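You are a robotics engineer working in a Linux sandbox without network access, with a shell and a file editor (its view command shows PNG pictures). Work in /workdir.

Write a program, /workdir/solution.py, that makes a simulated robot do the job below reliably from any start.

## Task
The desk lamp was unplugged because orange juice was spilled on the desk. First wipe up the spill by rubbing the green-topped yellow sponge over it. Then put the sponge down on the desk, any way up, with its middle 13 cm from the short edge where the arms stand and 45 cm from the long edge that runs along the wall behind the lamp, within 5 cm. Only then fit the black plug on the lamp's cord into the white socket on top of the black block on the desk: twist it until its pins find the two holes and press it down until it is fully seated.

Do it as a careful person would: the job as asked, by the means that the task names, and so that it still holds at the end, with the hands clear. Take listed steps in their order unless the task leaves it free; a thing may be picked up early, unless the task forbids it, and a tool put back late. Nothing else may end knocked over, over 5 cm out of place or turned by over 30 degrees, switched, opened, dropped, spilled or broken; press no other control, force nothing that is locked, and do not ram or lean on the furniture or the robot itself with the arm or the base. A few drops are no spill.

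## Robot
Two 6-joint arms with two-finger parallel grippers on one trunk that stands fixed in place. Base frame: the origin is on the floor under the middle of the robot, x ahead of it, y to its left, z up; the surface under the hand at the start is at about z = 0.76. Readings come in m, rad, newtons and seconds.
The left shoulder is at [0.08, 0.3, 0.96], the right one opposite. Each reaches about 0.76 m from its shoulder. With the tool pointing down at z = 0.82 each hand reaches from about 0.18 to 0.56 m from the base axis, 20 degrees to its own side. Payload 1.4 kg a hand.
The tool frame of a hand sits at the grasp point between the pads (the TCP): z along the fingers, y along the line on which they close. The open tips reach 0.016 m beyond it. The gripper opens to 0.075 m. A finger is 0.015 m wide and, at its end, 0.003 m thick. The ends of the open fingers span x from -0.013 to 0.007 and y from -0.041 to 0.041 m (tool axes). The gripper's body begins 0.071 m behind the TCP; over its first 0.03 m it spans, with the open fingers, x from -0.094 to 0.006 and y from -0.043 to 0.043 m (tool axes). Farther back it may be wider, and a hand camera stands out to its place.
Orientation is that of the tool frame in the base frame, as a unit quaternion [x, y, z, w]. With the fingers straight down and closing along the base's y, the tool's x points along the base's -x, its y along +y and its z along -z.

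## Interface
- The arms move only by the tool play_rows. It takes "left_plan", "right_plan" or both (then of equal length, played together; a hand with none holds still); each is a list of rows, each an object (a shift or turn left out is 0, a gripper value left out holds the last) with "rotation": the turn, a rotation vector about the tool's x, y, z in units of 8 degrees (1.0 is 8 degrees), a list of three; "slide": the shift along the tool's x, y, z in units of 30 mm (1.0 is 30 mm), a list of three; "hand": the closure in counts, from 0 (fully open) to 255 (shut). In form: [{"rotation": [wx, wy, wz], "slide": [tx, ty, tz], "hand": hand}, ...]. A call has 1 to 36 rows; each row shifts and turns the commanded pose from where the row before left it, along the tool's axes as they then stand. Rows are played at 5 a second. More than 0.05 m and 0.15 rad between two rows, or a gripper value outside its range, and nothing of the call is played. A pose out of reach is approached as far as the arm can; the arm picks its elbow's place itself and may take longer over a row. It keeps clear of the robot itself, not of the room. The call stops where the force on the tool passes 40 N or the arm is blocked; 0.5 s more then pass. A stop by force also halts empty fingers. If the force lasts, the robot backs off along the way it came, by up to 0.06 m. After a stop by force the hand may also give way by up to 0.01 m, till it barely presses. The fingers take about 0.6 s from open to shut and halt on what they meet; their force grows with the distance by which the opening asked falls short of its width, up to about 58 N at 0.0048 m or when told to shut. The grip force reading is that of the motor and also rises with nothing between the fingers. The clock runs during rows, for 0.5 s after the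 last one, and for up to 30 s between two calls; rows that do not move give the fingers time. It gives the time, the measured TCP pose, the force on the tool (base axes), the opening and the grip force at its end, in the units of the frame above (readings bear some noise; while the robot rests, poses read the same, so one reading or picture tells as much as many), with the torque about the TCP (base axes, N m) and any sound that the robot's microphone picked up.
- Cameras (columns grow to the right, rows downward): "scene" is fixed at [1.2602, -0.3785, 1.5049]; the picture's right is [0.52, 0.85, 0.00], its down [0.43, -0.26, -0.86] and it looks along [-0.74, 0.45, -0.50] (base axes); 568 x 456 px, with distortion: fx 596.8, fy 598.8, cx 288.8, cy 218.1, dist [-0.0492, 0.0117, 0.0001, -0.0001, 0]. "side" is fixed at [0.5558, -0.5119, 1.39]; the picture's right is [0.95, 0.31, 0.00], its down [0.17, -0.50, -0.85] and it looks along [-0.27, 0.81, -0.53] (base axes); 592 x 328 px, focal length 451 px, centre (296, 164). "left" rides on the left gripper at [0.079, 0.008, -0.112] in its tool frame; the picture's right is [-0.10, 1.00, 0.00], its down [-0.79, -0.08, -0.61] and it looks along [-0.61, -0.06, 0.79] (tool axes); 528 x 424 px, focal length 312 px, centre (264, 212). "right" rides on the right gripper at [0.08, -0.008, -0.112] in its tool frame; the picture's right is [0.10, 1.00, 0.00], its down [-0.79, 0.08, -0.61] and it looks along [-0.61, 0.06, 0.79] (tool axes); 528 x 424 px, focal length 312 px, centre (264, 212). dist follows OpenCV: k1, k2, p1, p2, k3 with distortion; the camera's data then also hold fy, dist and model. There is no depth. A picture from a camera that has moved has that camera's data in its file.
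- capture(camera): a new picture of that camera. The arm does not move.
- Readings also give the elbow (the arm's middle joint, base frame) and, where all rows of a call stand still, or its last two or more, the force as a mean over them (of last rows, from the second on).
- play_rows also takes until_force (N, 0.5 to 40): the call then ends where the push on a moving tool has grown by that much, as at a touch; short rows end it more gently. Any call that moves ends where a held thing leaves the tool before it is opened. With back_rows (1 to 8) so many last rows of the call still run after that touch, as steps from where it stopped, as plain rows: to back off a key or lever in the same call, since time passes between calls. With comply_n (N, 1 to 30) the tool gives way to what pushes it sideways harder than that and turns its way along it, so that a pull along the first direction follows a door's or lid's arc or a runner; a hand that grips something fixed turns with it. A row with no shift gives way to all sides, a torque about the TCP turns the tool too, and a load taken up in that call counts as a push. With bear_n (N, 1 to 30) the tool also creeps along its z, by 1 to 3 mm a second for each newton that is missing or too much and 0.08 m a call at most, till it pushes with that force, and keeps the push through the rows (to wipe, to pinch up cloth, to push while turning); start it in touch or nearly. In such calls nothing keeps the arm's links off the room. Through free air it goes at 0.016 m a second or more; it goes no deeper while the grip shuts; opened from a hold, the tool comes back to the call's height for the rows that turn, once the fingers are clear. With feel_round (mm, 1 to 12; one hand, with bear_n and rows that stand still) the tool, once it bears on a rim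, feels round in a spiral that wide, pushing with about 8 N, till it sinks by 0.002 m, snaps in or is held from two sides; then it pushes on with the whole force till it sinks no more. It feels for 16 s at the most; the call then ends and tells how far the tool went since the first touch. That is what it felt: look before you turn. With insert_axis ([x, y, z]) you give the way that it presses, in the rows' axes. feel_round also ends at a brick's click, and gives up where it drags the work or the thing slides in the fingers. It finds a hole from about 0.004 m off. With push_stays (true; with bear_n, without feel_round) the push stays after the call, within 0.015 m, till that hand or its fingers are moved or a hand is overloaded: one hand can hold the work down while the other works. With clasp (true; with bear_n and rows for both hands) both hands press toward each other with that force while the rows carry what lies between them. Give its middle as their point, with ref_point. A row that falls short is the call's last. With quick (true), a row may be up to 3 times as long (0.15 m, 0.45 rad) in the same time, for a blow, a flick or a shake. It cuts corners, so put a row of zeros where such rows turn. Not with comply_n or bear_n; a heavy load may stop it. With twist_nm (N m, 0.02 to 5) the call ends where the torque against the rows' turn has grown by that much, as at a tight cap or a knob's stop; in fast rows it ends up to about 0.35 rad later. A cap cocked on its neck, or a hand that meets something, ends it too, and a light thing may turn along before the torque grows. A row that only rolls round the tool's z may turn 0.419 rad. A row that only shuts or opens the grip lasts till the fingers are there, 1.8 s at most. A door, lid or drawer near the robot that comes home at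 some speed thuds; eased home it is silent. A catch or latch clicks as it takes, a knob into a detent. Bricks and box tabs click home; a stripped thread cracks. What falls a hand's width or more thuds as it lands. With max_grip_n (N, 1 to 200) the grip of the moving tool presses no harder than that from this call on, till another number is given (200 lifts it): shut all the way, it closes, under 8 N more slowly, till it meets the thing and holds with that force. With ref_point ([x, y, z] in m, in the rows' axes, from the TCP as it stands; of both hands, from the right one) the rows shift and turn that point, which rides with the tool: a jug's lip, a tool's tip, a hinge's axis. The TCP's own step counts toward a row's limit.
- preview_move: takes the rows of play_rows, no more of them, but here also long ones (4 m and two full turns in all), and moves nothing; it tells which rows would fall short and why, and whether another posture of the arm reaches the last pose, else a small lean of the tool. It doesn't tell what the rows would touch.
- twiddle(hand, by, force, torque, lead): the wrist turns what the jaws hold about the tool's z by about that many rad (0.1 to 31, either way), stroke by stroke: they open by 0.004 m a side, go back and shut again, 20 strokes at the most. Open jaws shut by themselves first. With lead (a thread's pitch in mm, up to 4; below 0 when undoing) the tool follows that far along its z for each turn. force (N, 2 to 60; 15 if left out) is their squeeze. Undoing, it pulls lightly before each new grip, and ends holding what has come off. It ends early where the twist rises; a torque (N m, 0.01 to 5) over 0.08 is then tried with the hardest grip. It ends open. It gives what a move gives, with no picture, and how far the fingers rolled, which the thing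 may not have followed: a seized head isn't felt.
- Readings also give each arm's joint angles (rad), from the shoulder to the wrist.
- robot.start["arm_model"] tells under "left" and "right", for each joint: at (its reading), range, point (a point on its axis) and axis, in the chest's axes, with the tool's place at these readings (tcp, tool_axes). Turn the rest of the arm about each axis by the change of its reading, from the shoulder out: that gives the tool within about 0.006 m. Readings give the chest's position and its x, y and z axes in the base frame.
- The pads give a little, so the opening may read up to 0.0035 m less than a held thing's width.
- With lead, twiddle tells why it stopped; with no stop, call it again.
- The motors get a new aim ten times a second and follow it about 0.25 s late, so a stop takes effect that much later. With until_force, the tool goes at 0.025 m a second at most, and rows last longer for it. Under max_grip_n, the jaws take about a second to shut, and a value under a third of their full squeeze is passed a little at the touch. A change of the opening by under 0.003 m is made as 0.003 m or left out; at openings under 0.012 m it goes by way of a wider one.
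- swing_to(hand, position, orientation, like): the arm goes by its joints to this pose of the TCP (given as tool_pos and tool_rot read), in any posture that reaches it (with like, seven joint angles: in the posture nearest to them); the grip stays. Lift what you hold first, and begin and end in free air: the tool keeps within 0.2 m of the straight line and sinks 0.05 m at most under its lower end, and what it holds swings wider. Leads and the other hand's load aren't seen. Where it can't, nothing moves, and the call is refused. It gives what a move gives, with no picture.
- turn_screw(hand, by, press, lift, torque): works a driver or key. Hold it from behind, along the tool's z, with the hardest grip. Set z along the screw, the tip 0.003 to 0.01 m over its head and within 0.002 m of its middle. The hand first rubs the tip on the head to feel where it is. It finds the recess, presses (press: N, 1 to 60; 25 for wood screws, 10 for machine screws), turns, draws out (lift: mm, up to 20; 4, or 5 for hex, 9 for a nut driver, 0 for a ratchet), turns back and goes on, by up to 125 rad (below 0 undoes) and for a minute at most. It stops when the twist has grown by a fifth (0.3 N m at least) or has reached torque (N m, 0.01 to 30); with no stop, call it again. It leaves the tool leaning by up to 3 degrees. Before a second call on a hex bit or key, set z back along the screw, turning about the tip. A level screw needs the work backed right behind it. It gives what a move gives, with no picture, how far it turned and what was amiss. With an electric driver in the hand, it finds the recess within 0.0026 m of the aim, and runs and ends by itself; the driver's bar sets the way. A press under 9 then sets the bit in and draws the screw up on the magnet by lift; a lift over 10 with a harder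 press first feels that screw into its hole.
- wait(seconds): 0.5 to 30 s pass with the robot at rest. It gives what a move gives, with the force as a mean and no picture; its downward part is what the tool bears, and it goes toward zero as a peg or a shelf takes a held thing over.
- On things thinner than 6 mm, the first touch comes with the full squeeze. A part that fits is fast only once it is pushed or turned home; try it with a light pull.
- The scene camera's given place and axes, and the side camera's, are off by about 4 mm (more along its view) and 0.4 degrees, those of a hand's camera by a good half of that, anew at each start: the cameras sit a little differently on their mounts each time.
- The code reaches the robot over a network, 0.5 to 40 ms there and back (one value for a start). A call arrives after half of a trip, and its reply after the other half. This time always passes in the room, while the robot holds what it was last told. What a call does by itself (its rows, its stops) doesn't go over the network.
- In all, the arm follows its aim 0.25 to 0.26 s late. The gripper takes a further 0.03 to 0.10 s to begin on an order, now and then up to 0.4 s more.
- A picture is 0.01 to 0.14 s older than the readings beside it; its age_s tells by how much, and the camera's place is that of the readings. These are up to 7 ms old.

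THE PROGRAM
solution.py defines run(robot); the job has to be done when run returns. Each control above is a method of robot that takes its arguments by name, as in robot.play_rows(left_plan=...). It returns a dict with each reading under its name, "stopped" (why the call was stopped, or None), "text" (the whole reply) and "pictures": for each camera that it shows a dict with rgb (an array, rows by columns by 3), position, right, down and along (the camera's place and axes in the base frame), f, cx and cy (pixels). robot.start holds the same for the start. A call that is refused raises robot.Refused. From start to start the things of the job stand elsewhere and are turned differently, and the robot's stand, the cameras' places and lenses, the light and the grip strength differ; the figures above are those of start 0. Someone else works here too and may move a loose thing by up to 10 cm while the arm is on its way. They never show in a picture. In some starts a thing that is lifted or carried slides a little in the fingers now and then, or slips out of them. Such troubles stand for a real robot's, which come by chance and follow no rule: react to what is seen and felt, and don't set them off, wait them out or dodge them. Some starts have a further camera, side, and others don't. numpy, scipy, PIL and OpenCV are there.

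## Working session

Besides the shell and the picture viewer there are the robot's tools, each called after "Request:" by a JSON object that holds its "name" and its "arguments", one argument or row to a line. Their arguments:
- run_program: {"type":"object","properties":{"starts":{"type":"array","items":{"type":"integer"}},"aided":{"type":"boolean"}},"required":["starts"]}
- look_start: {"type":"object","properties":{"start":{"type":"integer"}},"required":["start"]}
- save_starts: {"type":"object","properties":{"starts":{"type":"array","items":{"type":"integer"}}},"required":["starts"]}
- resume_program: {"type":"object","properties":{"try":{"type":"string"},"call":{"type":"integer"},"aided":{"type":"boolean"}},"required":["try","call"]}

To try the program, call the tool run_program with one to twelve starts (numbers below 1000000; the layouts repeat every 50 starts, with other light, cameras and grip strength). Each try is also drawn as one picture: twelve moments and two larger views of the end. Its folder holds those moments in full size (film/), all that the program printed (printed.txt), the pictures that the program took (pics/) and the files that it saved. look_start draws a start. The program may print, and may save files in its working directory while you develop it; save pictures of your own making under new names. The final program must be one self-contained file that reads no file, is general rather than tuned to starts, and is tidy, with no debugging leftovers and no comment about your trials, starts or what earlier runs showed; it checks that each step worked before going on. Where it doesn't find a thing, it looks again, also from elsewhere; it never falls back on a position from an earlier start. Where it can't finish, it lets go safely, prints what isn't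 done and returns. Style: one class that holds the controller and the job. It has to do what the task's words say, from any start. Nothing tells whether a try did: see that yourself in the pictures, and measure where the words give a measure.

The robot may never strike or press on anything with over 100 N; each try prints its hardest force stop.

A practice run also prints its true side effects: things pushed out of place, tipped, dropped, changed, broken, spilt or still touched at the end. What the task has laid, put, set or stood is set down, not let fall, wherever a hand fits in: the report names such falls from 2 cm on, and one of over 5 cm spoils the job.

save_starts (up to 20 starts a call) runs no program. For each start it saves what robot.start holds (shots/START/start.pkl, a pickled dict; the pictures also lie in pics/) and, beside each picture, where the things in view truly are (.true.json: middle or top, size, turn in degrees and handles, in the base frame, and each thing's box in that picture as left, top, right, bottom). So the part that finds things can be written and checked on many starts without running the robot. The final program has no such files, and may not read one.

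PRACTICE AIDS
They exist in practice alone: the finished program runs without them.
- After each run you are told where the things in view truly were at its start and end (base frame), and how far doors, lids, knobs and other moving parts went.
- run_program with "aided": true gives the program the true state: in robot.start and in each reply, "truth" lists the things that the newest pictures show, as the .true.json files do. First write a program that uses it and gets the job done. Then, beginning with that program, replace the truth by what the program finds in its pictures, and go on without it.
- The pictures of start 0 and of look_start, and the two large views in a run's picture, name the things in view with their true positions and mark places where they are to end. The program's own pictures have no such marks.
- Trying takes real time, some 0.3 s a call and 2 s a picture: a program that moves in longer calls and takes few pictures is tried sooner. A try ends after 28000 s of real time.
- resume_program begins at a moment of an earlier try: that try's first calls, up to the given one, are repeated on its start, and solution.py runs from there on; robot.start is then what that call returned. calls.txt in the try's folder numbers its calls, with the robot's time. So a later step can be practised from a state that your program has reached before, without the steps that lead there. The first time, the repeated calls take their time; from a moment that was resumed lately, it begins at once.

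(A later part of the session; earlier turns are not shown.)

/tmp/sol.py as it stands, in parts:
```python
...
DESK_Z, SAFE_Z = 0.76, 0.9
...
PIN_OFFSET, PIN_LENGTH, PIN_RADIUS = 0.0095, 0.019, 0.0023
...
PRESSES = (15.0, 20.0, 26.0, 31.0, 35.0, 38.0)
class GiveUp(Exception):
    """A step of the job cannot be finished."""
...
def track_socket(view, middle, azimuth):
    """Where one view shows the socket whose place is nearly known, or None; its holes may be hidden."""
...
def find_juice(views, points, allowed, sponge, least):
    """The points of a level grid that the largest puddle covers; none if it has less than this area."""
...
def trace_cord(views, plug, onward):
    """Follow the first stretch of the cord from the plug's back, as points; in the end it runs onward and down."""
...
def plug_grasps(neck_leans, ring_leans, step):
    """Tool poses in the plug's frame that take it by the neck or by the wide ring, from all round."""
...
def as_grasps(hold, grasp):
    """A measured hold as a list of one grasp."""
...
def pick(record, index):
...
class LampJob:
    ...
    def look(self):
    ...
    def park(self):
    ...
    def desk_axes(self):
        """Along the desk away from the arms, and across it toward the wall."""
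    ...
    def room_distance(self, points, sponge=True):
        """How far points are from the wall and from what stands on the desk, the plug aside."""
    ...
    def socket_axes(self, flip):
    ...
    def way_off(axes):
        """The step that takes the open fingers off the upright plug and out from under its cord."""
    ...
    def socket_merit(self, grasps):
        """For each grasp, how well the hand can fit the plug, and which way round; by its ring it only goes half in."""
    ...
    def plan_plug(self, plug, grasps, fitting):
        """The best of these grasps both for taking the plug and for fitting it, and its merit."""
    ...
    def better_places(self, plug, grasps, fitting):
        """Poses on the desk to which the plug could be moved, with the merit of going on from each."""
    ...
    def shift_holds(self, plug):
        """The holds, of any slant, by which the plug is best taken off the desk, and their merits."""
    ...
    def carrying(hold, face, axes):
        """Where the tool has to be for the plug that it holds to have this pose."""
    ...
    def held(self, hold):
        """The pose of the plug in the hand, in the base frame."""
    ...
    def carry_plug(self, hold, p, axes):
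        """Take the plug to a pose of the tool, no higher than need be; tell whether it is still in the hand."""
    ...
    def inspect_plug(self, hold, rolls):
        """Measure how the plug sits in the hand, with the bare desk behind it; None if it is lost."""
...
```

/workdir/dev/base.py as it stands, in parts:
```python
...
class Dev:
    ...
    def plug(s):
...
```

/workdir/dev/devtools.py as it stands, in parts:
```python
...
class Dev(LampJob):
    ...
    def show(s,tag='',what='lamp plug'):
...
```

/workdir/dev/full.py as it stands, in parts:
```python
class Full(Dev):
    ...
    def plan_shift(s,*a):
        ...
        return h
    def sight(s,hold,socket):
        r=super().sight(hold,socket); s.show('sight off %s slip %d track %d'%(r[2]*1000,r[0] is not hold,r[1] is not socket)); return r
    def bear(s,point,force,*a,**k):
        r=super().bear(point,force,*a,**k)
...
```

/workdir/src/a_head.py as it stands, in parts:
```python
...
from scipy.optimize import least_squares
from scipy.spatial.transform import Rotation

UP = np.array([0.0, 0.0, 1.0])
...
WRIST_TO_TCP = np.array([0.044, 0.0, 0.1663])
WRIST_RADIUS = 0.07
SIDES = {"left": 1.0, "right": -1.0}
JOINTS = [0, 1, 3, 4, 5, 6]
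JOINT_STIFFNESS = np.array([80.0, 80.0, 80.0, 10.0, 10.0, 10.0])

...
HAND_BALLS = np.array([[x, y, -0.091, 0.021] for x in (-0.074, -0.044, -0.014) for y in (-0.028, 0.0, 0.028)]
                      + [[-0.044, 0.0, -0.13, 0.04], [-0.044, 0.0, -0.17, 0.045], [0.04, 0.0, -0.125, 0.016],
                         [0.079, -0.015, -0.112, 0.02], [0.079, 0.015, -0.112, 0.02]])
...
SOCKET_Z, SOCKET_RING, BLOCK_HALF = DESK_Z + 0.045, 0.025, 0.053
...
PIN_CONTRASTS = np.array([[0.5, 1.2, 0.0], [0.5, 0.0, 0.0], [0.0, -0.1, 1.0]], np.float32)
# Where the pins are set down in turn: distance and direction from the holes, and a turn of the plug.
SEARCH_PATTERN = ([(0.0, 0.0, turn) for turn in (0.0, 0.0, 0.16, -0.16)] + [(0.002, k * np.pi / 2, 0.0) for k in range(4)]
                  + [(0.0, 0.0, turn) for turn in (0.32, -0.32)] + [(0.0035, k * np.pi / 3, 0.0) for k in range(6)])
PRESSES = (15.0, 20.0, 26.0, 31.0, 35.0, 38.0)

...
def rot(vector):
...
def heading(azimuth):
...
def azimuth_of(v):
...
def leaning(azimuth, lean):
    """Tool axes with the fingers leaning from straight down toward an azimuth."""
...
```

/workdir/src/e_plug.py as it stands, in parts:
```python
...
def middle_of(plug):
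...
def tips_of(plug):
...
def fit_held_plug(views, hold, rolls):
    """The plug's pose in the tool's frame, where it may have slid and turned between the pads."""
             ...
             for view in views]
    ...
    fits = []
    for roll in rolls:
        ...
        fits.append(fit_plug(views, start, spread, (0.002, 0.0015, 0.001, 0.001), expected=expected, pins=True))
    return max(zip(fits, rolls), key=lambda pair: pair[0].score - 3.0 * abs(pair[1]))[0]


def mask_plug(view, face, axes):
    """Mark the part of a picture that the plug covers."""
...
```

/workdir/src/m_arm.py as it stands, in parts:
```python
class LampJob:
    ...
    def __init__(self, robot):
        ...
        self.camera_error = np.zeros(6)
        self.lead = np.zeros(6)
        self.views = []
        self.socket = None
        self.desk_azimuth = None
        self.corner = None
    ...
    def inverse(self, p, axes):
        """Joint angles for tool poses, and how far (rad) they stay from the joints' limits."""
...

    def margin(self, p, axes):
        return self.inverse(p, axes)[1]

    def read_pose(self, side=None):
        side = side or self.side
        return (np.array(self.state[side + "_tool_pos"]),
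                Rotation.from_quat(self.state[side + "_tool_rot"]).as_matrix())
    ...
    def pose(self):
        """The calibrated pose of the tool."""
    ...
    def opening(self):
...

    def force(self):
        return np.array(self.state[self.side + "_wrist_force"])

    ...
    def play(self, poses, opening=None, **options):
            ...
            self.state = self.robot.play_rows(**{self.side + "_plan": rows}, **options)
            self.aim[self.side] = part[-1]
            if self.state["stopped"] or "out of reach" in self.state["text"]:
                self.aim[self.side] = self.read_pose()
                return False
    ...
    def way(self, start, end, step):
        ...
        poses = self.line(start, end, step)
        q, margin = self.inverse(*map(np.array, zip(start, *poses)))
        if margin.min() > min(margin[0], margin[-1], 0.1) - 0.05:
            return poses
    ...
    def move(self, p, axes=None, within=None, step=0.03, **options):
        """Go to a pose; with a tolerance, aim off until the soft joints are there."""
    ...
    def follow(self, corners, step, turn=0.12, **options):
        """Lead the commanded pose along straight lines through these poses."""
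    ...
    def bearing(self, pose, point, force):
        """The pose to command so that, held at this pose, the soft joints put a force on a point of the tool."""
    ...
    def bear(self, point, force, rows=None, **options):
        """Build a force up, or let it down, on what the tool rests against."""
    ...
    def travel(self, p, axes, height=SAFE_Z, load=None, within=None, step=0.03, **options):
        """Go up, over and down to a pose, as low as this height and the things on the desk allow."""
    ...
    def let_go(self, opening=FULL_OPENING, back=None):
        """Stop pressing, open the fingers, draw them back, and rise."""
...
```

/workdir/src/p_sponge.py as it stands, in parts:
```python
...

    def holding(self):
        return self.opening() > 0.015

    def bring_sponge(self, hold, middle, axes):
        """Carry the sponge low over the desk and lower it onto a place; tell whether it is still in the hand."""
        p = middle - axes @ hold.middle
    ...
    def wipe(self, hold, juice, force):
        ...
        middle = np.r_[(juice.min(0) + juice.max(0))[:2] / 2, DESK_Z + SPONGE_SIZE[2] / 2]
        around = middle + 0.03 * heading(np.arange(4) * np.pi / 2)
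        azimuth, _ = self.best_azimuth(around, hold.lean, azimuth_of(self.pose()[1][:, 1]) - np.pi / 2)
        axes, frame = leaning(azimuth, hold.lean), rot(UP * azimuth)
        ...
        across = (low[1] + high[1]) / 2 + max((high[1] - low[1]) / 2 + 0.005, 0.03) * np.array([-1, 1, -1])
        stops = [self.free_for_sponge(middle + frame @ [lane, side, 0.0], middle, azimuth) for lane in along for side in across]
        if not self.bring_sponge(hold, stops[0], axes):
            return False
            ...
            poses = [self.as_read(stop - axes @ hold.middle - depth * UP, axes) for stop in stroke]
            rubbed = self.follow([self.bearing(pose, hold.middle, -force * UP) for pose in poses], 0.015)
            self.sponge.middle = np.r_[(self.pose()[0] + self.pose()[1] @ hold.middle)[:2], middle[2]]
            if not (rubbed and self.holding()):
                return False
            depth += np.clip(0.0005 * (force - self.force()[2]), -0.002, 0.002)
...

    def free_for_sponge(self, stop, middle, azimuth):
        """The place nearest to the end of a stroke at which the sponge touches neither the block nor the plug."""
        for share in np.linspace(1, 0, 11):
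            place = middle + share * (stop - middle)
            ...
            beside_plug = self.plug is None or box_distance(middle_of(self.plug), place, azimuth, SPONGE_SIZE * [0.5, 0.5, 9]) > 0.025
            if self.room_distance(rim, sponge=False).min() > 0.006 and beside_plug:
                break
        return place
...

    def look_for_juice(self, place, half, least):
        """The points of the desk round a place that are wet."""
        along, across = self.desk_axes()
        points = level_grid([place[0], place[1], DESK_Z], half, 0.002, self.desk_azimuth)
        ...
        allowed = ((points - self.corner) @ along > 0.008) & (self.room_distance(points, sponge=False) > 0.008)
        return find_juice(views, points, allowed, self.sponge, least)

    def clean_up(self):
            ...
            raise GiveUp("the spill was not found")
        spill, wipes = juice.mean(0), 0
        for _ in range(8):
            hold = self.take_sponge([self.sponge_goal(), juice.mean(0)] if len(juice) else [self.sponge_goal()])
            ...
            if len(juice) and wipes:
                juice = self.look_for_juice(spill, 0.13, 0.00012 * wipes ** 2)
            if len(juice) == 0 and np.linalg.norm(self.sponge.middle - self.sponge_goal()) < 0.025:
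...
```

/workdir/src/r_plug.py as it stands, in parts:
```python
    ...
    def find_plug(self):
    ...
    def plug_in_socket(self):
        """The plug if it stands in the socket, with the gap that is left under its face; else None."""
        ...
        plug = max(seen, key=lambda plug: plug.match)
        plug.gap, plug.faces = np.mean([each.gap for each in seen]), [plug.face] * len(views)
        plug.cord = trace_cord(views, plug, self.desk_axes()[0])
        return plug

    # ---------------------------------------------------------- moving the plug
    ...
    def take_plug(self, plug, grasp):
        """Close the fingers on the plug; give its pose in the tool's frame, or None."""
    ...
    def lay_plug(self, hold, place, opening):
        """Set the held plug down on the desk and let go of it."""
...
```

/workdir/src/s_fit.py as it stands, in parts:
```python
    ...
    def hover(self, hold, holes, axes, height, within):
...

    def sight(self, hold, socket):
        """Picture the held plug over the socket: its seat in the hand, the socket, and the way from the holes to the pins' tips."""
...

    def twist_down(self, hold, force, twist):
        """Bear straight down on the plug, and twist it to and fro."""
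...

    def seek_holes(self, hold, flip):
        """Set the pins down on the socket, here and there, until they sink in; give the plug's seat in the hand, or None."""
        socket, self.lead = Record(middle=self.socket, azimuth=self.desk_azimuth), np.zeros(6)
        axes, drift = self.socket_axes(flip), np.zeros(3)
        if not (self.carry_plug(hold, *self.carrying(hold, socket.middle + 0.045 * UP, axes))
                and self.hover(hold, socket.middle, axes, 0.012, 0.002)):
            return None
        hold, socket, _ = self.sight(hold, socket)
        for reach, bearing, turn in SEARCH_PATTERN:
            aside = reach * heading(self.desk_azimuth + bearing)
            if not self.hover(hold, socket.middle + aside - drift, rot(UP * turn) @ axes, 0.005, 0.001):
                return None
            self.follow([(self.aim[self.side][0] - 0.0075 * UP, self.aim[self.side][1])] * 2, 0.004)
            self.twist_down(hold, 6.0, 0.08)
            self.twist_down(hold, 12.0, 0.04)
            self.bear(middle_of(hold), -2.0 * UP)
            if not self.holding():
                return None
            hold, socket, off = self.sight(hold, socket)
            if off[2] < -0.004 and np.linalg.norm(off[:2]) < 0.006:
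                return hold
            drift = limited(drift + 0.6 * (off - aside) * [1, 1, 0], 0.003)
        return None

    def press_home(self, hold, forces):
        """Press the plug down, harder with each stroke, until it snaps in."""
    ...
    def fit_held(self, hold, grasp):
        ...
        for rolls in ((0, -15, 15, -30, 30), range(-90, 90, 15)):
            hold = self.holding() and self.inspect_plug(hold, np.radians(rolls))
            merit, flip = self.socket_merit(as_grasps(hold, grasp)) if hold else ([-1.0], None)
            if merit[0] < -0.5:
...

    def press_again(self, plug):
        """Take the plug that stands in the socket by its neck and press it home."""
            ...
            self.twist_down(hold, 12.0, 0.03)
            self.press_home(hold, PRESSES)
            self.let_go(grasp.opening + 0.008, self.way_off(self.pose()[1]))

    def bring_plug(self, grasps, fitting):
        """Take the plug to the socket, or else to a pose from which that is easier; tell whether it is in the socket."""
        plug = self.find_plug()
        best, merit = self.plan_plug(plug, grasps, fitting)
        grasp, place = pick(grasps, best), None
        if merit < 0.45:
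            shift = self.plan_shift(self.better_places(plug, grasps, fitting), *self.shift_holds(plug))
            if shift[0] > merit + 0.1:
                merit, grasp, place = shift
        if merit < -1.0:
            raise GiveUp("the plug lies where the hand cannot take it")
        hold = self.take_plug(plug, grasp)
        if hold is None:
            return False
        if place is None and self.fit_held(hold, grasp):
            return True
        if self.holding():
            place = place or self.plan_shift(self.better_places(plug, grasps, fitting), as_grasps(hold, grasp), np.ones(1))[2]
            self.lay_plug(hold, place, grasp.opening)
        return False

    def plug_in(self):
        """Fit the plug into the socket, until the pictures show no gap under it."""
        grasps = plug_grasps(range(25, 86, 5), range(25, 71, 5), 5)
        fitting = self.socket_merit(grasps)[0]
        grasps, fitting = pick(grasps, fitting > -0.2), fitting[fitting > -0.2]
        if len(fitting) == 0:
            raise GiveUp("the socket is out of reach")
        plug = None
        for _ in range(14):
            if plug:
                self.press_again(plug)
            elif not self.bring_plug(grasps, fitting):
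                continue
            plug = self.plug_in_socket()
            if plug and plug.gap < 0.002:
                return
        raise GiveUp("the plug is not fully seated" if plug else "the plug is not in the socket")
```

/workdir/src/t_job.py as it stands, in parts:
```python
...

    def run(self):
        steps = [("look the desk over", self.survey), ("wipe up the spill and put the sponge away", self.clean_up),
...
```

```bash
cd /workdir && cp -r src /tmp/src_bak3 && python3 - <<'E'
import re
def sub(f,a,b):
    s=open(f).read(); assert s.count(a)==1,(f,a,s.count(a)); open(f,'w').write(s.replace(a,b))
sub('src/a_head.py','''# Where the pins are set down in turn: distance and direction from the holes, and a turn of the plug.
SEARCH_PATTERN = ([(0.0, 0.0, turn) for turn in (0.0, 0.0, 0.16, -0.16)] + [(0.002, k * np.pi / 2, 0.0) for k in range(4)]
                  + [(0.0, 0.0, turn) for turn in (0.32, -0.32)] + [(0.0035, k * np.pi / 3, 0.0) for k in range(6)])
''','''# Where the pins are set down, likeliest first: steps along and across the camera's view, and a turn of the plug.
SEARCH_STEPS = [(0, 0, 0)] + sorted(product(range(-3, 4), repeat=3), key=lambda steps: np.square(steps) @ [0.7, 1.6, 1.1])
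SEARCH_PATTERN = np.array(SEARCH_STEPS[:46]) * [0.0025, 0.002, 0.17]
''')
sub('src/a_head.py','''WRIST_RADIUS = 0.07
''','''WRIST_RADIUS = 0.07
# How far ahead the robot's trunk and its stand reach, and the stand's top.
TRUNK_FRONT, STAND_FRONT, STAND_TOP = 0.125, 0.168, 0.875
''')
sub('src/m_arm.py','''    def margin(self, p, axes):
        return self.inverse(p, axes)[1]
''','''    def margin(self, p, axes):
        """How well the arm reaches tool poses; room between the hand and the robot's body counts like joint travel."""
        x, z = (np.asarray(p)[..., k, None] + axes[..., k, :] @ HAND_BALLS[:, :3].T for k in (0, 2))
        room = np.minimum(x - TRUNK_FRONT, np.maximum(x - STAND_FRONT, z - STAND_TOP)) - HAND_BALLS[:, 3]
        return np.minimum(self.inverse(p, axes)[1], 12.0 * room.min(-1))
''')
sub('src/m_arm.py','''        q, margin = self.inverse(*map(np.array, zip(start, *poses)))
''','''        way = [*map(np.array, zip(start, *poses))]
        q, margin = self.inverse(*way)[0], self.margin(*way)
''')
# sponge
sub('src/p_sponge.py','''        around = middle + 0.03 * heading(np.arange(4) * np.pi / 2)
''','''        around = middle + 0.04 * heading(np.arange(4) * np.pi / 2)
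''')
sub('src/p_sponge.py','''        stops = [self.free_for_sponge(middle + frame @ [lane, side, 0.0], middle, azimuth) for lane in along for side in across]
''','''        stops = [self.free_for_sponge(hold, middle + frame @ [lane, side, 0.0], middle, azimuth) for lane in along for side in across]
''')
sub('src/p_sponge.py','''            rubbed = self.follow([self.bearing(pose, hold.middle, -force * UP) for pose in poses], 0.015)
''','''            self.follow([self.bearing(pose, hold.middle, -force * UP) for pose in poses], 0.015)
''')
sub('src/p_sponge.py','''            if not (rubbed and self.holding()):
''','''            if self.state["stopped"] or not self.holding():
''')
sub('src/p_sponge.py','''    def free_for_sponge(self, stop, middle, azimuth):
        """The place nearest to the end of a stroke at which the sponge touches neither the block nor the plug."""
''','''    def free_for_sponge(self, hold, stop, middle, azimuth):
        """The place nearest to the end of a stroke that the arm reaches with the sponge clear of the block and the plug."""
        axes = leaning(azimuth, hold.lean)
''')
sub('src/p_sponge.py','''            if self.room_distance(rim, sponge=False).min() > 0.006 and beside_plug:
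''','''            if beside_plug and self.room_distance(rim, sponge=False).min() > 0.006 and self.margin(place - axes @ hold.middle, axes) > 0.05:
''')
sub('src/p_sponge.py','''    def look_for_juice(self, place, half, least):
        """The points of the desk round a place that are wet."""
''','''    def look_for_juice(self, place, half, least, spill=None):
        """The points of the desk round a place that are wet; with a spill, only those near it."""
''')
sub('src/p_sponge.py','''        return find_juice(views, points, allowed, self.sponge, least)
''','''        if spill is not None:
            allowed &= cKDTree(spill).query(points)[0] < 0.035
        return find_juice(views, points, allowed, self.sponge, least)
''')
sub('src/p_sponge.py','''        spill, wipes = juice.mean(0), 0
''','''        spill, wipes = juice, 0
''')
sub('src/p_sponge.py','''self.look_for_juice(spill, 0.13, 0.00012 * wipes ** 2)''','''self.look_for_juice(spill.mean(0), 0.13, 0.00012 * wipes ** 2, spill)''')
sub('src/a_head.py','''from scipy.spatial.transform import Rotation
''','''from scipy.spatial import cKDTree
from scipy.spatial.transform import Rotation
''')
# plug
sub('src/e_plug.py','''pair[0].score - 3.0 * abs(pair[1]))[0]''','''pair[0].score - min(15.0 * abs(pair[1]), 7.0))[0]''')
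s=open('src/s_fit.py').read()
a=s.index('    def sight('); b=s.index('    def twist_down(')
s=s[:a]+'''    def sight(self, hold):
        """Picture the held plug over the socket; give its seat in the hand and the middle of the socket."""
        view = self.look()
        seen = fit_held_plug([view], hold, [0.0])
        if np.linalg.norm(tips_of(seen) - tips_of(hold)) > 0.0035 and seen.match > 0.4:
            hold = seen
        self.plug = self.held(hold)
        socket = view.p[2] > SOCKET_Z + 0.03 and track_socket(mask_plug(view, self.plug.face, self.plug.axes), self.socket, self.desk_azimuth)
        return hold, socket.middle if socket and np.linalg.norm(socket.middle - self.socket) < 0.007 else self.socket

'''+s[b:]
a=s.index('    def seek_holes('); b=s.index('    def press_home(')
s=s[:a]+'''    def seek_holes(self, hold, flip):
        """Set the pins down on the socket, here and there, until they sink in; give the plug's seat in the hand, or None."""
        axes, self.lead = self.socket_axes(flip), np.zeros(6)
        if not (self.carry_plug(hold, *self.carrying(hold, self.socket + 0.045 * UP, axes))
                and self.hover(hold, self.socket, axes, 0.012, 0.002)):
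            return None
        hold, holes = self.sight(hold)
        frame = rot(UP * azimuth_of(self.pose()[1][:, 2]))
        for along, across, turn in SEARCH_PATTERN:
            if not self.hover(hold, holes + frame @ [along, across, 0.0], rot(UP * turn) @ axes, 0.005, 0.001):
                return None
            self.follow([(self.aim[self.side][0] - 0.0075 * UP, self.aim[self.side][1])] * 2, 0.004)
            self.twist_down(hold, 6.0, 0.08)
            self.twist_down(hold, 12.0, 0.04)
            self.bear(middle_of(hold), -2.0 * UP)
            if not self.holding():
                return None
            hold, _ = self.sight(hold)
            off = tips_of(self.plug) - holes
            if off[2] < -0.004 and np.linalg.norm(off[:2]) < 0.015:
                return hold
        return None

'''+s[b:]
open('src/s_fit.py','w').write(s)
sub('src/s_fit.py','''            hold = self.holding() and self.inspect_plug(hold, np.radians(rolls))
''','''            hold = self.holding() and self.inspect_plug(hold, np.radians(rolls))
''')
E
sed -n '/def fit_held/,$p' src/s_fit.py | head -5
```

```text
    def fit_held(self, hold, grasp):
        """Put the plug that is in the hand into the socket, and let go of it there; tell whether it got there."""
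        for rolls in ((0, -15, 15, -30, 30), range(-90, 90, 15)):
            hold = self.holding() and self.inspect_plug(hold, np.radians(rolls))
            merit, flip = self.socket_merit(as_grasps(hold, grasp)) if hold else ([-1.0], None)
```

```bash
cd /workdir && python3 - <<'E'
def sub(f,a,b):
    s=open(f).read(); assert s.count(a)==1,(f,a,s.count(a)); open(f,'w').write(s.replace(a,b))
s=open('src/s_fit.py').read()
a=s.index('    def fit_held('); b=s.index('    def press_again(')
s=s[:a]+'''    def fit_held(self, hold, grasp):
        """Put the plug that is in the hand into the socket; tell whether its pins went in."""
        for rolls in ((0, -15, 15, -30, 30), range(-90, 90, 15)):
            hold = self.holding() and self.inspect_plug(hold, np.radians(rolls))
            merit, flip = self.socket_merit(as_grasps(hold, grasp)) if hold else ([-1.0], None)
            if merit[0] < -0.5:
                break
            seated = self.seek_holes(hold, flip[0])
            if seated:
                self.press_home(seated, PRESSES if grasp.neck else PRESSES[:1])
                return True
        return False

    def leave_plug(self, grasp):
        self.let_go(grasp.opening + 0.008, self.way_off(self.pose()[1]))

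'''+s[b:]
s=s.replace('''            self.press_home(hold, PRESSES)
            self.let_go(grasp.opening + 0.008, self.way_off(self.pose()[1]))
''','''            self.press_home(hold, PRESSES)
            self.leave_plug(grasp)
''')
a=s.index('    def bring_plug(')
s=s[:a]+'''    def bring_plug(self, grasps, fitting):
        """Take the plug to the socket, or else to a pose from which that is easier."""
        plug = self.find_plug()
        best, merit = self.plan_plug(plug, grasps, fitting)
        grasp, place = pick(grasps, best), None
        if merit < 0.45:
            shift = self.plan_shift(self.better_places(plug, grasps, fitting), *self.shift_holds(plug))
            if shift[0] > merit + 0.1:
                merit, grasp, place = shift
        if merit < -1.0:
            raise GiveUp("the plug lies where the hand cannot take it")
        hold = self.take_plug(plug, grasp)
        if hold is None:
            return
        if place is None and self.fit_held(hold, grasp) or not self.holding():
            self.leave_plug(grasp)
        else:
            place = place or self.plan_shift(self.better_places(plug, grasps, fitting), as_grasps(hold, grasp), np.ones(1))[2]
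            self.lay_plug(hold, place, grasp.opening)

    def plug_in(self):
        """Fit the plug into the socket, until the pictures show no gap under it."""
        grasps = plug_grasps(range(25, 86, 5), range(25, 71, 5), 5)
        fitting = self.socket_merit(grasps)[0]
        grasps, fitting = pick(grasps, fitting > -0.2), fitting[fitting > -0.2]
        if len(fitting) == 0:
            raise GiveUp("the socket is out of reach")
        entered = None
        for _ in range(14):
            if entered:
                self.press_again(entered)
            else:
                self.bring_plug(grasps, fitting)
            entered = np.linalg.norm((self.plug.face - self.socket)[:2]) < 0.05 and self.plug_in_socket()
            if entered and entered.gap < 0.002:
                return
        raise GiveUp("the plug is not fully seated" if entered else "the plug is not in the socket")
'''
open('src/s_fit.py','w').write(s)
sub('src/r_plug.py','''        plug.gap, plug.faces = np.mean([each.gap for each in seen]), [plug.face] * len(views)
        plug.cord = trace_cord(views, plug, self.desk_axes()[0])
        return plug
''','''        plug.gap, plug.faces = np.mean([each.gap for each in seen]), [plug.face] * len(views)
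        plug.cord = trace_cord(views, plug, self.desk_axes()[0])
        return plug if plug.match > 0.42 and plug.gap < PIN_LENGTH - 0.003 else None
''')
sub('src/m_arm.py','''        self.lead = np.zeros(6)
        self.views = []
''','''        self.lead = np.zeros(6)
        self.shut = False
        self.views = []
''')
sub('src/m_arm.py','''            self.aim[self.side] = part[-1]
''','''            self.aim[self.side] = part[-1]
            self.shut = self.shut if opening is None else opening == 0
''')
sub('src/p_sponge.py','''    def holding(self):
        return self.opening() > 0.015

''','')
sub('src/m_arm.py','''    def force(self):
''','''    def holding(self):
        return self.shut and self.opening() > 0.015

    def force(self):
''')
s=open('src/t_job.py').read()
a=s.index('    def run(')
s=s[:a]+'''    def withdraw(self):
        """Lower whatever is still in the hand until it rests, let go of it, and draw the arm back."""
        if self.holding():
            p, axes = self.pose()
            self.move(np.r_[p[:2], DESK_Z + 0.02], axes, step=0.005, until_force=8)
        if self.shut:
            self.let_go()
        self.park()

    def run(self):
        steps = [("look the desk over", self.survey), ("wipe up the spill and put the sponge away", self.clean_up),
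                 ("fit the plug", self.plug_in)]
        try:
            while steps:
                steps[0][1]()
                steps.pop(0)
            print("The job is done.")
        except (GiveUp, self.robot.Refused) as trouble:
            print(f"Not done: {'; '.join(name for name, _ in steps)} ({trouble}).")
        self.withdraw()
'''
open('src/t_job.py','w').write(s)
sub('dev/full.py','''    def sight(s,hold,socket):
        r=super().sight(hold,socket); s.show('sight off %s slip %d track %d'%(r[2]*1000,r[0] is not hold,r[1] is not socket)); return r
''','''    def sight(s,hold):
        r=super().sight(hold); s.show('sight off %s slip %d track %s'%((tips_of(s.plug)-s.socket)*1000,r[0] is not hold,(r[1]-s.socket)*1000 if r[1] is not s.socket else 0)); return r
''')
E
bash dev/build.sh full; python3 /tmp/t12.py 0 1 2 3 4 5 7 8 43 2>&1 | tail -12
```

```text
0 0.96  55 | 1 0.98  55 | 2 0.98  55 | 3 0.98  55 | 4 0.95  60 | 5 0.91  55 | 
7 -0.75  70 r 0.74 at [-0.06 -0.13] tilt 0 points -180 pins 68 -> -0.72 take 1.00/1.00 th 55  at [-0.06 -0.13] tilt 0 points -180 pins 83 after -0.69 0.8s
 | 
8 -5.08  75 r 0.72 at [ 0.01 -0.14] tilt 0 points -180 pins 79 -> -2.27 take -0.45/-0.45 th 65  at [-0.12 -0.1 ] tilt 0 points -180 pins 49 after 0.72 0.7s
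 | 
43L -0.26  75 r 0.67 at [-0.1 -0.1] tilt 90 points 111 pins 21 -> -0.31 take 0.63/0.63 th 110 ring at [-0.12 -0.08] tilt 90 points 96 pins 6 after -0.04 0.9s
 | 
```

Request:
{"name": "run_program", "arguments": {
  "starts": [1,5,4,39,12,31,32,37,40,46],
  "aided": true
}}

```text
start 1: the program ran to its end; ended at 290 s after 233 calls; force stops 0; side effects: none; picture: runs/037_start1/film.png
truly, at the start (base frame, m): sponge middle [0.346, 0.269, 0.776]; desk middle [1.135, -0.18, 0.38], turned 0.0 degrees; lamp plug middle [0.557, 0.251, 0.789], turned -30.0 degrees; desk socket middle [0.53, 0.38, 0.794], turned 0.0 degrees; coin middle [0.465, -0.14, 0.761], turned 50.0 degrees; coin middle [0.43, -0.185, 0.761], turned 150.0 degrees; coin middle [0.515, -0.125, 0.761], turned 100.0 degrees; magnifying glass middle [0.35, -0.26, 0.769], turned 12.0 degrees; coin middle [0.5, -0.18, 0.761], turned 0.0 degrees; note checker middle [0.63, 0.07, 0.804], turned 0.0 degrees
truly, at the end (base frame, m): sponge middle [0.339, 0.006, 0.776]; desk middle [1.135, -0.18, 0.38], turned 0.0 degrees; lamp plug middle [0.53, 0.38, 0.816], turned 180.0 degrees; desk socket middle [0.53, 0.38, 0.794], turned 0.0 degrees; magnifying glass middle [0.35, -0.26, 0.769], turned 12.0 degrees; ruler middle [0.45, -0.355, 0.761], turned 1.0 degrees; coin middle [0.43, -0.185, 0.761], turned 150.0 degrees; coin middle [0.465, -0.14, 0.761], turned 50.0 degrees; coin middle [0.5, -0.18, 0.761], turned 0.0 degrees; coin middle [0.515, -0.125, 0.761], turned 100.0 degrees; lamp cord middle [0.622, 0.384, 0.806]; eraser middle [0.65, 0.235, 0.766], turned 25.0 degrees; calculator middle [0.65, -0.22, 0.77], turned -8.0 degrees; note checker middle [0.643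, 0.07, 0.804], turned -2.0 degrees
truly, parts that move: note checker switch turns from -12 (shut) to 12 (open) degrees: -12 at the start, -12 to -12 on the way, -12 at the end; desk lamp switch turns from -12 (shut) to 12 (open) degrees: 12 at the start, 12 to 12 on the way, 12 at the end
The job is done.

start 5: the program ran to its end; ended at 308 s after 255 calls; force stops 0; side effects: none; picture: runs/037_start5/film.png
truly, at the start (base frame, m): sponge middle [0.38, 0.21, 0.776]; desk middle [1.185, -0.23, 0.38], turned 0.0 degrees; lamp plug middle [0.604, 0.177, 0.789], turned 103.0 degrees; desk socket middle [0.58, 0.33, 0.794], turned 0.0 degrees; coin middle [0.515, -0.19, 0.761], turned 50.0 degrees; coin middle [0.48, -0.235, 0.761], turned 150.0 degrees; magnifying glass middle [0.4, -0.31, 0.769], turned 12.0 degrees; coin middle [0.565, -0.175, 0.761], turned 100.0 degrees; coin middle [0.55, -0.23, 0.761], turned 0.0 degrees; note checker middle [0.68, 0.02, 0.804], turned 0.0 degrees
truly, at the end (base frame, m): sponge middle [0.385, -0.048, 0.776]; desk middle [1.185, -0.23, 0.38], turned 0.0 degrees; lamp plug middle [0.58, 0.33, 0.816], turned 0.0 degrees; desk socket middle [0.58, 0.33, 0.794], turned 0.0 degrees; magnifying glass middle [0.4, -0.31, 0.769], turned 12.0 degrees; coin middle [0.48, -0.235, 0.761], turned 150.0 degrees; ruler middle [0.5, -0.405, 0.761], turned 1.0 degrees; coin middle [0.515, -0.19, 0.761], turned 50.0 degrees; coin middle [0.55, -0.23, 0.761], turned 0.0 degrees; coin middle [0.565, -0.175, 0.761], turned 100.0 degrees
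truly, parts that move: note checker switch turns from -12 (shut) to 12 (open) degrees: -12 at the start, -12 to -12 on the way, -12 at the end; desk lamp switch turns from -12 (shut) to 12 (open) degrees: 12 at the start, 12 to 12 on the way, 12 at the end
The job is done.

start 4: the program ran to its end; ended at 274 s after 195 calls; force stops 0; side effects: none; picture: runs/037_start4/film.png
truly, at the start (base frame, m): sponge middle [0.518, 0.158, 0.776]; desk middle [1.335, -0.28, 0.38], turned 0.0 degrees; lamp plug middle [0.687, 0.076, 0.789], turned 134.0 degrees; desk socket middle [0.73, 0.28, 0.794], turned 0.0 degrees
truly, at the end (base frame, m): sponge middle [0.533, -0.098, 0.776]; desk middle [1.335, -0.28, 0.38], turned 0.0 degrees; lamp plug middle [0.707, 0.051, 0.778], turned -53.0 degrees; desk socket middle [0.73, 0.28, 0.794], turned 0.0 degrees; magnifying glass middle [0.55, -0.36, 0.769], turned 12.0 degrees; coin middle [0.63, -0.285, 0.761], turned 150.0 degrees; coin middle [0.665, -0.24, 0.761], turned 50.0 degrees
truly, parts that move: note checker switch turns from -12 (shut) to 12 (open) degrees: -12 at the start, -12 to -12 on the way, -12 at the end; desk lamp switch turns from -12 (shut) to 12 (open) degrees: 12 at the start, 12 to 12 on the way, 12 at the end
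Not done: fit the plug (the plug lies where the hand cannot take it).

start 39: the program ran to its end; ended at 384 s after 312 calls; force stops 1, the hardest at 40 N; side effects: none; picture: runs/037_start39/film.png
truly, at the start (base frame, m): sponge middle [0.319, 0.251, 0.776]; desk middle [1.135, -0.18, 0.38], turned 0.0 degrees; lamp plug middle [0.468, 0.261, 0.778], turned 0.0 degrees; desk socket middle [0.53, 0.38, 0.794], turned 0.0 degrees; magnifying glass middle [0.35, -0.26, 0.769], turned 12.0 degrees; ruler middle [0.45, -0.355, 0.761], turned 1.0 degrees; coin middle [0.43, -0.185, 0.761], turned 150.0 degrees; coin middle [0.5, -0.18, 0.761], turned 0.0 degrees; coin middle [0.465, -0.14, 0.761], turned 50.0 degrees; coin middle [0.515, -0.125, 0.761], turned 100.0 degrees; calculator middle [0.65, -0.22, 0.77], turned -8.0 degrees; highlighter middle [0.76, -0.27, 0.769], turned 75.0 degrees; lamp cord middle [0.63, 0.295, 0.77]
truly, at the end (base frame, m): sponge middle [0.337, 0.001, 0.776]; desk middle [1.135, -0.18, 0.38], turned 0.0 degrees; lamp plug middle [0.53, 0.38, 0.816], turned 0.0 degrees; desk socket middle [0.53, 0.38, 0.794], turned 0.0 degrees; magnifying glass middle [0.35, -0.26, 0.769], turned 12.0 degrees; ruler middle [0.45, -0.355, 0.761], turned 1.0 degrees; coin middle [0.43, -0.185, 0.761], turned 150.0 degrees; coin middle [0.465, -0.14, 0.761], turned 50.0 degrees; coin middle [0.5, -0.18, 0.761], turned 0.0 degrees; coin middle [0.515, -0.125, 0.761], turned 100.0 degrees; lamp cord middle [0.655, 0.353, 0.8]; calculator middle [0.65, -0.22, 0.77], turned -8.0 degrees; eraser middle [0.652, 0.232, 0.766], turned 25.0 degrees; note checker middle [0.63, 0.07, 0.804], turned 0.0 degrees
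truly, parts that move: note checker switch turns from -12 (shut) to 12 (open) degrees: -12 at the start, -12 to -12 on the way, -12 at the end; desk lamp switch turns from -12 (shut) to 12 (open) degrees: 12 at the start, 12 to 12 on the way, 12 at the end
The job is done.

start 12: the program ran to its end; ended at 212 s after 175 calls; force stops 0; side effects: none; picture: runs/037_start12/film.png
truly, at the start (base frame, m): sponge middle [0.419, 0.274, 0.776]; desk middle [1.235, -0.18, 0.38], turned 0.0 degrees; lamp plug middle [0.621, 0.214, 0.777], turned 29.0 degrees; desk socket middle [0.63, 0.38, 0.794], turned 0.0 degrees; coin middle [0.53, -0.185, 0.761], turned 150.0 degrees; coin middle [0.565, -0.14, 0.761], turned 50.0 degrees; magnifying glass middle [0.45, -0.26, 0.769], turned 12.0 degrees; coin middle [0.615, -0.125, 0.761], turned 100.0 degrees; coin middle [0.6, -0.18, 0.761], turned 0.0 degrees
truly, at the end (base frame, m): sponge middle [0.429, 0.001, 0.776]; desk middle [1.235, -0.18, 0.38], turned 0.0 degrees; lamp plug middle [0.63, 0.38, 0.816], turned 0.0 degrees; desk socket middle [0.63, 0.38, 0.794], turned 0.0 degrees; magnifying glass middle [0.45, -0.26, 0.769], turned 12.0 degrees; ruler middle [0.55, -0.355, 0.761], turned 1.0 degrees; coin middle [0.53, -0.185, 0.761], turned 150.0 degrees; coin middle [0.565, -0.14, 0.761], turned 50.0 degrees; coin middle [0.6, -0.18, 0.761], turned 0.0 degrees; coin middle [0.615, -0.125, 0.761], turned 100.0 degrees
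truly, parts that move: note checker switch turns from -12 (shut) to 12 (open) degrees: -12 at the start, -12 to -12 on the way, -12 at the end; desk lamp switch turns from -12 (shut) to 12 (open) degrees: 12 at the start, 12 to 12 on the way, 12 at the end
The job is done.

start 31: the program ran to its end; ended at 260 s after 213 calls; force stops 0; side effects: none; picture: runs/037_start31/film.png
truly, at the start (base frame, m): sponge middle [0.525, 0.148, 0.776]; desk middle [1.335, -0.28, 0.38], turned 0.0 degrees; lamp plug middle [0.618, 0.147, 0.778], turned -157.0 degrees; desk socket middle [0.73, 0.28, 0.794], turned 0.0 degrees
truly, at the end (base frame, m): sponge middle [0.528, -0.099, 0.776]; desk middle [1.335, -0.28, 0.38], turned 0.0 degrees; lamp plug middle [0.73, 0.28, 0.816], turned -180.0 degrees; desk socket middle [0.73, 0.28, 0.794], turned 0.0 degrees; magnifying glass middle [0.55, -0.36, 0.769], turned 12.0 degrees; coin middle [0.63, -0.285, 0.761], turned 150.0 degrees; coin middle [0.665, -0.24, 0.761], turned 50.0 degrees
truly, parts that move: note checker switch turns from -12 (shut) to 12 (open) degrees: -12 at the start, -12 to -12 on the way, -12 at the end; desk lamp switch turns from -12 (shut) to 12 (open) degrees: 12 at the start, 12 to 12 on the way, 12 at the end
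The job is done.

start 32: the program ran to its end; ended at 435 s after 342 calls; force stops 0; side effects: none; picture: runs/037_start32/film.png
truly, at the start (base frame, m): sponge middle [0.418, 0.274, 0.776]; desk middle [1.235, -0.18, 0.38], turned 0.0 degrees; lamp plug middle [0.601, 0.161, 0.781], turned -125.0 degrees; desk socket middle [0.63, 0.38, 0.794], turned 0.0 degrees; coin middle [0.53, -0.185, 0.761], turned 150.0 degrees; magnifying glass middle [0.45, -0.26, 0.769], turned 12.0 degrees; coin middle [0.565, -0.14, 0.761], turned 50.0 degrees; coin middle [0.615, -0.125, 0.761], turned 100.0 degrees; coin middle [0.6, -0.18, 0.761], turned 0.0 degrees
truly, at the end (base frame, m): sponge middle [0.438, 0.001, 0.776]; desk middle [1.235, -0.18, 0.38], turned 0.0 degrees; lamp plug middle [0.63, 0.38, 0.816], turned 0.0 degrees; desk socket middle [0.63, 0.38, 0.794], turned 0.0 degrees; magnifying glass middle [0.45, -0.26, 0.769], turned 12.0 degrees; ruler middle [0.55, -0.355, 0.761], turned 1.0 degrees; coin middle [0.53, -0.185, 0.761], turned 150.0 degrees; coin middle [0.565, -0.14, 0.761], turned 50.0 degrees; coin middle [0.6, -0.18, 0.761], turned 0.0 degrees; coin middle [0.615, -0.125, 0.761], turned 100.0 degrees
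truly, parts that move: note checker switch turns from -12 (shut) to 12 (open) degrees: -12 at the start, -12 to -12 on the way, -12 at the end; desk lamp switch turns from -12 (shut) to 12 (open) degrees: 12 at the start, 12 to 12 on the way, 12 at the end
The job is done.

start 37: the program ran to its end; ended at 218 s after 178 calls; force stops 0; side effects: none; picture: runs/037_start37/film.png
truly, at the start (base frame, m): sponge middle [0.426, 0.221, 0.776]; desk middle [1.235, -0.23, 0.38], turned 0.0 degrees; lamp plug middle [0.548, 0.191, 0.779], turned -145.0 degrees; desk socket middle [0.63, 0.33, 0.794], turned 0.0 degrees; coin middle [0.53, -0.235, 0.761], turned 150.0 degrees; coin middle [0.565, -0.19, 0.761], turned 50.0 degrees; magnifying glass middle [0.45, -0.31, 0.769], turned 12.0 degrees; coin middle [0.615, -0.175, 0.761], turned 100.0 degrees; lamp cord middle [0.694, 0.287, 0.767]; coin middle [0.6, -0.23, 0.761], turned 0.0 degrees
truly, at the end (base frame, m): sponge middle [0.434, -0.048, 0.776]; desk middle [1.235, -0.23, 0.38], turned 0.0 degrees; lamp plug middle [0.63, 0.33, 0.816], turned -180.0 degrees; desk socket middle [0.63, 0.33, 0.794], turned 0.0 degrees; magnifying glass middle [0.45, -0.31, 0.769], turned 12.0 degrees; coin middle [0.53, -0.235, 0.761], turned 150.0 degrees; ruler middle [0.55, -0.405, 0.761], turned 1.0 degrees; coin middle [0.565, -0.19, 0.761], turned 50.0 degrees; coin middle [0.6, -0.23, 0.761], turned 0.0 degrees; coin middle [0.615, -0.175, 0.761], turned 100.0 degrees
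truly, parts that move: note checker switch turns from -12 (shut) to 12 (open) degrees: -12 at the start, -12 to -12 on the way, -12 at the end; desk lamp switch turns from -12 (shut) to 12 (open) degrees: 12 at the start, 12 to 12 on the way, 12 at the end
The job is done.

start 40: the program ran to its end; ended at 83 s after 86 calls; force stops 0; side effects: sponge was laid on the spill, not wiped over it; picture: runs/037_start40/film.png
truly, at the start (base frame, m): sponge middle [0.368, 0.214, 0.776]; desk middle [1.185, -0.23, 0.38], turned 0.0 degrees; lamp plug middle [0.521, 0.091, 0.78], turned -120.0 degrees; desk socket middle [0.58, 0.33, 0.794], turned 0.0 degrees; coin middle [0.515, -0.19, 0.761], turned 50.0 degrees; coin middle [0.48, -0.235, 0.761], turned 150.0 degrees; magnifying glass middle [0.4, -0.31, 0.769], turned 12.0 degrees; coin middle [0.565, -0.175, 0.761], turned 100.0 degrees; coin middle [0.55, -0.23, 0.761], turned 0.0 degrees; lamp cord middle [0.684, 0.222, 0.772]; note checker middle [0.68, 0.02, 0.804], turned 0.0 degrees
truly, at the end (base frame, m): sponge middle [0.368, 0.214, 0.776]; desk middle [1.185, -0.23, 0.38], turned 0.0 degrees; lamp plug middle [0.521, 0.091, 0.78], turned -120.0 degrees; desk socket middle [0.58, 0.33, 0.794], turned 0.0 degrees; magnifying glass middle [0.4, -0.31, 0.769], turned 12.0 degrees; coin middle [0.48, -0.235, 0.761], turned 150.0 degrees; ruler middle [0.5, -0.405, 0.761], turned 1.0 degrees; coin middle [0.515, -0.19, 0.761], turned 50.0 degrees; coin middle [0.55, -0.23, 0.761], turned 0.0 degrees; coin middle [0.565, -0.175, 0.761], turned 100.0 degrees
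truly, parts that move: note checker switch turns from -12 (shut) to 12 (open) degrees: -12 at the start, -12 to -12 on the way, -12 at the end; desk lamp switch turns from -12 (shut) to 12 (open) degrees: 12 at the start, 12 to 12 on the way, 12 at the end
Not done: wipe up the spill and put the sponge away; fit the plug (the sponge could not be picked up).

start 46: the program ran to its end; ended at 54 s after 55 calls; force stops 0; side effects: sponge was laid on the spill, not wiped over it; picture: runs/037_start46/film.png
truly, at the start (base frame, m): sponge middle [0.317, 0.246, 0.776]; desk middle [1.135, -0.18, 0.38], turned 0.0 degrees; lamp plug middle [0.45, 0.278, 0.778], turned 2.0 degrees; desk socket middle [0.53, 0.38, 0.794], turned 0.0 degrees; coin middle [0.465, -0.14, 0.761], turned 50.0 degrees; coin middle [0.43, -0.185, 0.761], turned 150.0 degrees; coin middle [0.515, -0.125, 0.761], turned 100.0 degrees; magnifying glass middle [0.35, -0.26, 0.769], turned 12.0 degrees; coin middle [0.5, -0.18, 0.761], turned 0.0 degrees; note checker middle [0.63, 0.07, 0.804], turned 0.0 degrees; lamp cord middle [0.618, 0.307, 0.77]
truly, at the end (base frame, m): sponge middle [0.317, 0.246, 0.776]; desk middle [1.135, -0.18, 0.38], turned 0.0 degrees; lamp plug middle [0.45, 0.278, 0.778], turned 2.0 degrees; desk socket middle [0.53, 0.38, 0.794], turned 0.0 degrees; magnifying glass middle [0.35, -0.26, 0.769], turned 12.0 degrees; ruler middle [0.45, -0.355, 0.761], turned 1.0 degrees; coin middle [0.43, -0.185, 0.761], turned 150.0 degrees; coin middle [0.465, -0.14, 0.761], turned 50.0 degrees; coin middle [0.5, -0.18, 0.761], turned 0.0 degrees; coin middle [0.515, -0.125, 0.761], turned 100.0 degrees; lamp cord middle [0.618, 0.307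, 0.77]; eraser middle [0.65, 0.235, 0.766], turned 25.0 degrees; calculator middle [0.65, -0.22, 0.77], turned -8.0 degrees; note checker middle [0.63, 0.07, 0.804], turned 0.0 degrees
truly, parts that move: note checker switch turns from -12 (shut) to 12 (open) degrees: -12 at the start, -12 to -12 on the way, -12 at the end; desk lamp switch turns from -12 (shut) to 12 (open) degrees: 12 at the start, 12 to 12 on the way, 12 at the end
Not done: wipe up the spill and put the sponge away; fit the plug (the spill was not found).
```

```bash
cd /workdir; python3 dev/rep.py 037 | cut -c1-900; python3 dev/rep.py 037 4 40 46
```

```text
1 : P(t7 m0.80) J43.6 S W put J0.0 P(t7 m0.82) take(50 1.00) !hand): the held thing left the tool; the comman [] LOST P(t88 m0.75) shift0.56 take(ring110 1.00) laid P(t89 m0.88) take(50 0.56) MISSED P(t89 m0.90) take(60 0.74) s(-1,0,9) s(-1,-12,-11) p15 snap p20 gap0.4 | calls 239
4 : P(t2 m0.84) J43.2 S W put !reach J0.0 P(t2 m0.83) take(60 0.74) s(1,1,12) s(1,-1,-1) s(0,-0,-1) s(6,2,-2 slip) s(4,4,-3) s(1,5,-2 slip) !reach shift0.95 laid P(t103 m0.63) shift-6.43 | calls 197
5 : P(t0 m0.82) J43.3 S W put J0.0 P(t1 m0.84) take(50 1.00) shift0.92 laid P(t1 m0.85) take(50 1.00) shift0.92 laid P(t2 m0.83) take(50 0.92) s(-0,0,11) s(-4,3,-13) p15 p20 p26 snap p31 !reach gap0.3 | calls 262
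12 : P(t104 m0.73) J41.6 S W put J0.0 P(t105 m0.75) shift0.62 take(ring-80 1.00) laid P(t89 m0.88) take(65 1.00) s(0,0,12) s(0,-3,-15) p15 p20 snap p26 gap0.5 | calls 178
31 : P(t89 m0.84) J23.1 S W put J0.0 P(t89 m0.86) shift0.79 take(ring-40 1.00) laid P(t49 m0.88) take(50 1.00) shift0.99 laid P(t51 m0.84) take(55 1.00) s(-1,-0,11) s(-3,-2,-13) p15 p20 snap p26 gap0.6 | calls 219
32 : P(t53 m0.77) J41.6 S W put J0.0 P(t54 m0.72) shift0.86 take(ring100 1.00) !hand): the held thing left the tool; the comman [] laid P(t87 m0.73) shift0.67 take(ring110 1.00) laid P(t88 m0.82) take(50 1.00) s(-1,1,11) s(-1,-1,-1 slip) !reach shift0.84 laid P(t89 m0.80) shift0.70 take(65 0.48) laid P(t4 m0.91) take(50 0.96) s(0,1,14) s(-1,-0,-14) p15 p20 snap p26 !reach gap0.4 | calls 353
37 : P(t83 m0.86) J32.7 S W put J0.0 P(t84 m0.86) shift0.81 take(ring-50 1.00) laid P(t84 m0.85) take(50 0.99) s(3,-1,19) s(-2,-2,-14) p15 p20 snap p26 gap0.5 | calls 181
39 : P(t88 m0.85) J19.2 S W put J0.0 P(t90 m0.88) shift0.83 take(60 1.00) laid P(t82 m0.82) shift0.85 take(ring90 1.00) laid P(t103 m0.77) take(ring65 0.91) !force s(0,0,10) ! hand): the held thing left the tool; the comma [] s(1,-4,-14) p15 !reach gapNone P(t4 m0.75) take(50 1.00) s(-0,-1,12) s(-3,-4,-8) p15 p20 p26 !blocked p31 !blocked p35 !blocked p38 gap3.2 take(40 1.00) p15 p20 snap p26 gap0.6 | calls 322
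40 : P(t74 m0.75) J43.4 | calls 81
46 : P(t90 m0.92) J0.0 J0.0 J0.0 | calls 54
== 4
 19 sponge [516.4 155.2 775.5] 6 ([0.518, 0.158, 0.776])
 36 plug [689.2 74.8 778.1] tilt 2 pins 130 match 0.84 sure 0.47 n3 ([0.687, 0.076, 0.789], 134.0, 1)
 45 juice 43.2 cm2 [549.7 70.8 760.0]
 54 took sponge p [513.0 157.2 785.9] az 4 lean 36 F [-2.9, 0.5, 1.0] w 0.039 ([0.52, 0.158, 0.777])
 62 wiped True p [551.4 45.0 782.7] az -21 lean 34 F [-1.5, 4.2, 5.5] w 0.036 ([0.56, 0.049, 0.776])
 66 put goal [531.6 -102.8 775.5] p [528.7 -97.5 789.6] az -40 lean 34 F [-5.3, 5.1, 3.4] w 0.0357 ([0.533, -0.099, 0.778])
 70 ! ['left hand out of reach, approached as far as the arm can: ro']
 74 sponge [532.8 -103.0 775.5] 141 ([0.533, -0.098, 0.776])
 82 juice 0.0 cm2 
 96 plug [689.1 74.4 778.2] tilt 2 pins 133 match 0.83 sure 0.47 n4 ([0.687, 0.076, 0.789], 134.0, 1)
 96 take True 60 merit 0.74
110 took p [684.8 81.3 816.3] az -12 lean 59 F [-5.1, 1.3, 1.6] w 0.024 ([0.691, 0.078, 0.79], 132.0, 8)
115 inspect [2.5 0.9 -2.6] [2.0 -7.4 -0.0] 0.68
124 sight off [0.6 1.3 12.5] slip 0 track 0 p [724.3 278.8 870.8] az 35 lean 68 F [0.2, -2.3, 1.9] w 0.024 ([0.735, 0.281, 0.847], -179.0, 4)
133 sight off [0.8 -1.0 -0.9] slip 0 track 0 p [722.9 276.7 857.2] az 34 lean 70 F [-0.3, 0.7, 2.8] w 0.024 ([0.733, 0.279, 0.834], -179.0, 6)
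140 sight off [0.4 -0.5 -1.1] slip 0 track 0 p [721.9 277.6 856.9] az 34 lean 70 F [2.3, -1.2, 3.3] w 0.0237 ([0.733, 0.28, 0.834], -179.0, 8)
149 sight off [5.8 2.5 -1.6] slip 1 track 0 p [721.8 278.7 857.2] az 34 lean 70 F [2.9, -1.5, 3.2] w 0.0237 ([0.731, 0.279, 0.835], -179.0, 12)
155 sight off [3.7 4.1 -3.3] slip 0 track [-1.1 1.7 -0.6] p [727.6 281.1 857.2] az 32 lean 63 F [-12.0, 2.1, 3.4] w 0.0243 ([0.732, 0.28, 0.835], 176.0, 28)
163 sight off [1.3 5.2 -1.7] slip 1 track [-1.3 1.8 -0.3] p [720.4 280.6 856.8] az 22 lean 62 F [-2.3, -0.4, 3.3] w 0.0243 ([0.723, 0.278, 0.834], 165.0, 33)
164 ! ['left hand out of reach, approached as far as the arm can: ro']
168 inspect [1.3 -1.7 -11.1] [20.4 -21.2 3.3] 0.69
169 shift 0.95 [689.1 74.4 779.0] tilt 2
177 laid p [646.9 83.5 882.6] az -12 lean 61 F [0.2, 1.6, -2.0] w 0.0423 ([0.707, 0.051, 0.778], -53.0, 105)
197 plug [701.7 55.9 778.3] tilt 103 pins 78 match 0.63 sure 0.61 n5 ([0.707, 0.051, 0.778], -53.0, 105)
197 shift -6.43 [615.4 195.7 780.2] tilt 103

== 40
 19 sponge [364.8 217.1 775.5] 182 ([0.368, 0.214, 0.776])
 36 plug [510.7 101.1 777.7] tilt 74 pins 54 match 0.75 sure 0.51 n3 ([0.521, 0.091, 0.78], -120.0, 75)
 45 juice 43.4 cm2 [396.5 125.7 760.0]
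 53 sponge [365.4 218.8 775.5] 3 ([0.368, 0.214, 0.776])
 60 sponge [365.3 218.8 775.5] 183 ([0.368, 0.214, 0.776])
 67 sponge [365.5 218.6 775.5] 3 ([0.368, 0.214, 0.776])
 74 sponge [365.6 218.7 775.5] 183 ([0.368, 0.214, 0.776])
 81 sponge [365.9 218.8 775.5] 3 ([0.368, 0.214, 0.776])

== 46
 19 sponge [309.8 238.4 775.5] 153 ([0.317, 0.246, 0.776])
 30 plug [444.7 279.3 775.5] tilt 90 pins 1 match 0.92 sure 1.00 n2 ([0.45, 0.278, 0.778], 2.0, 90)
 38 juice 0.0 cm2 
 46 juice 0.0 cm2 
 54 juice 0.0 cm2 
```

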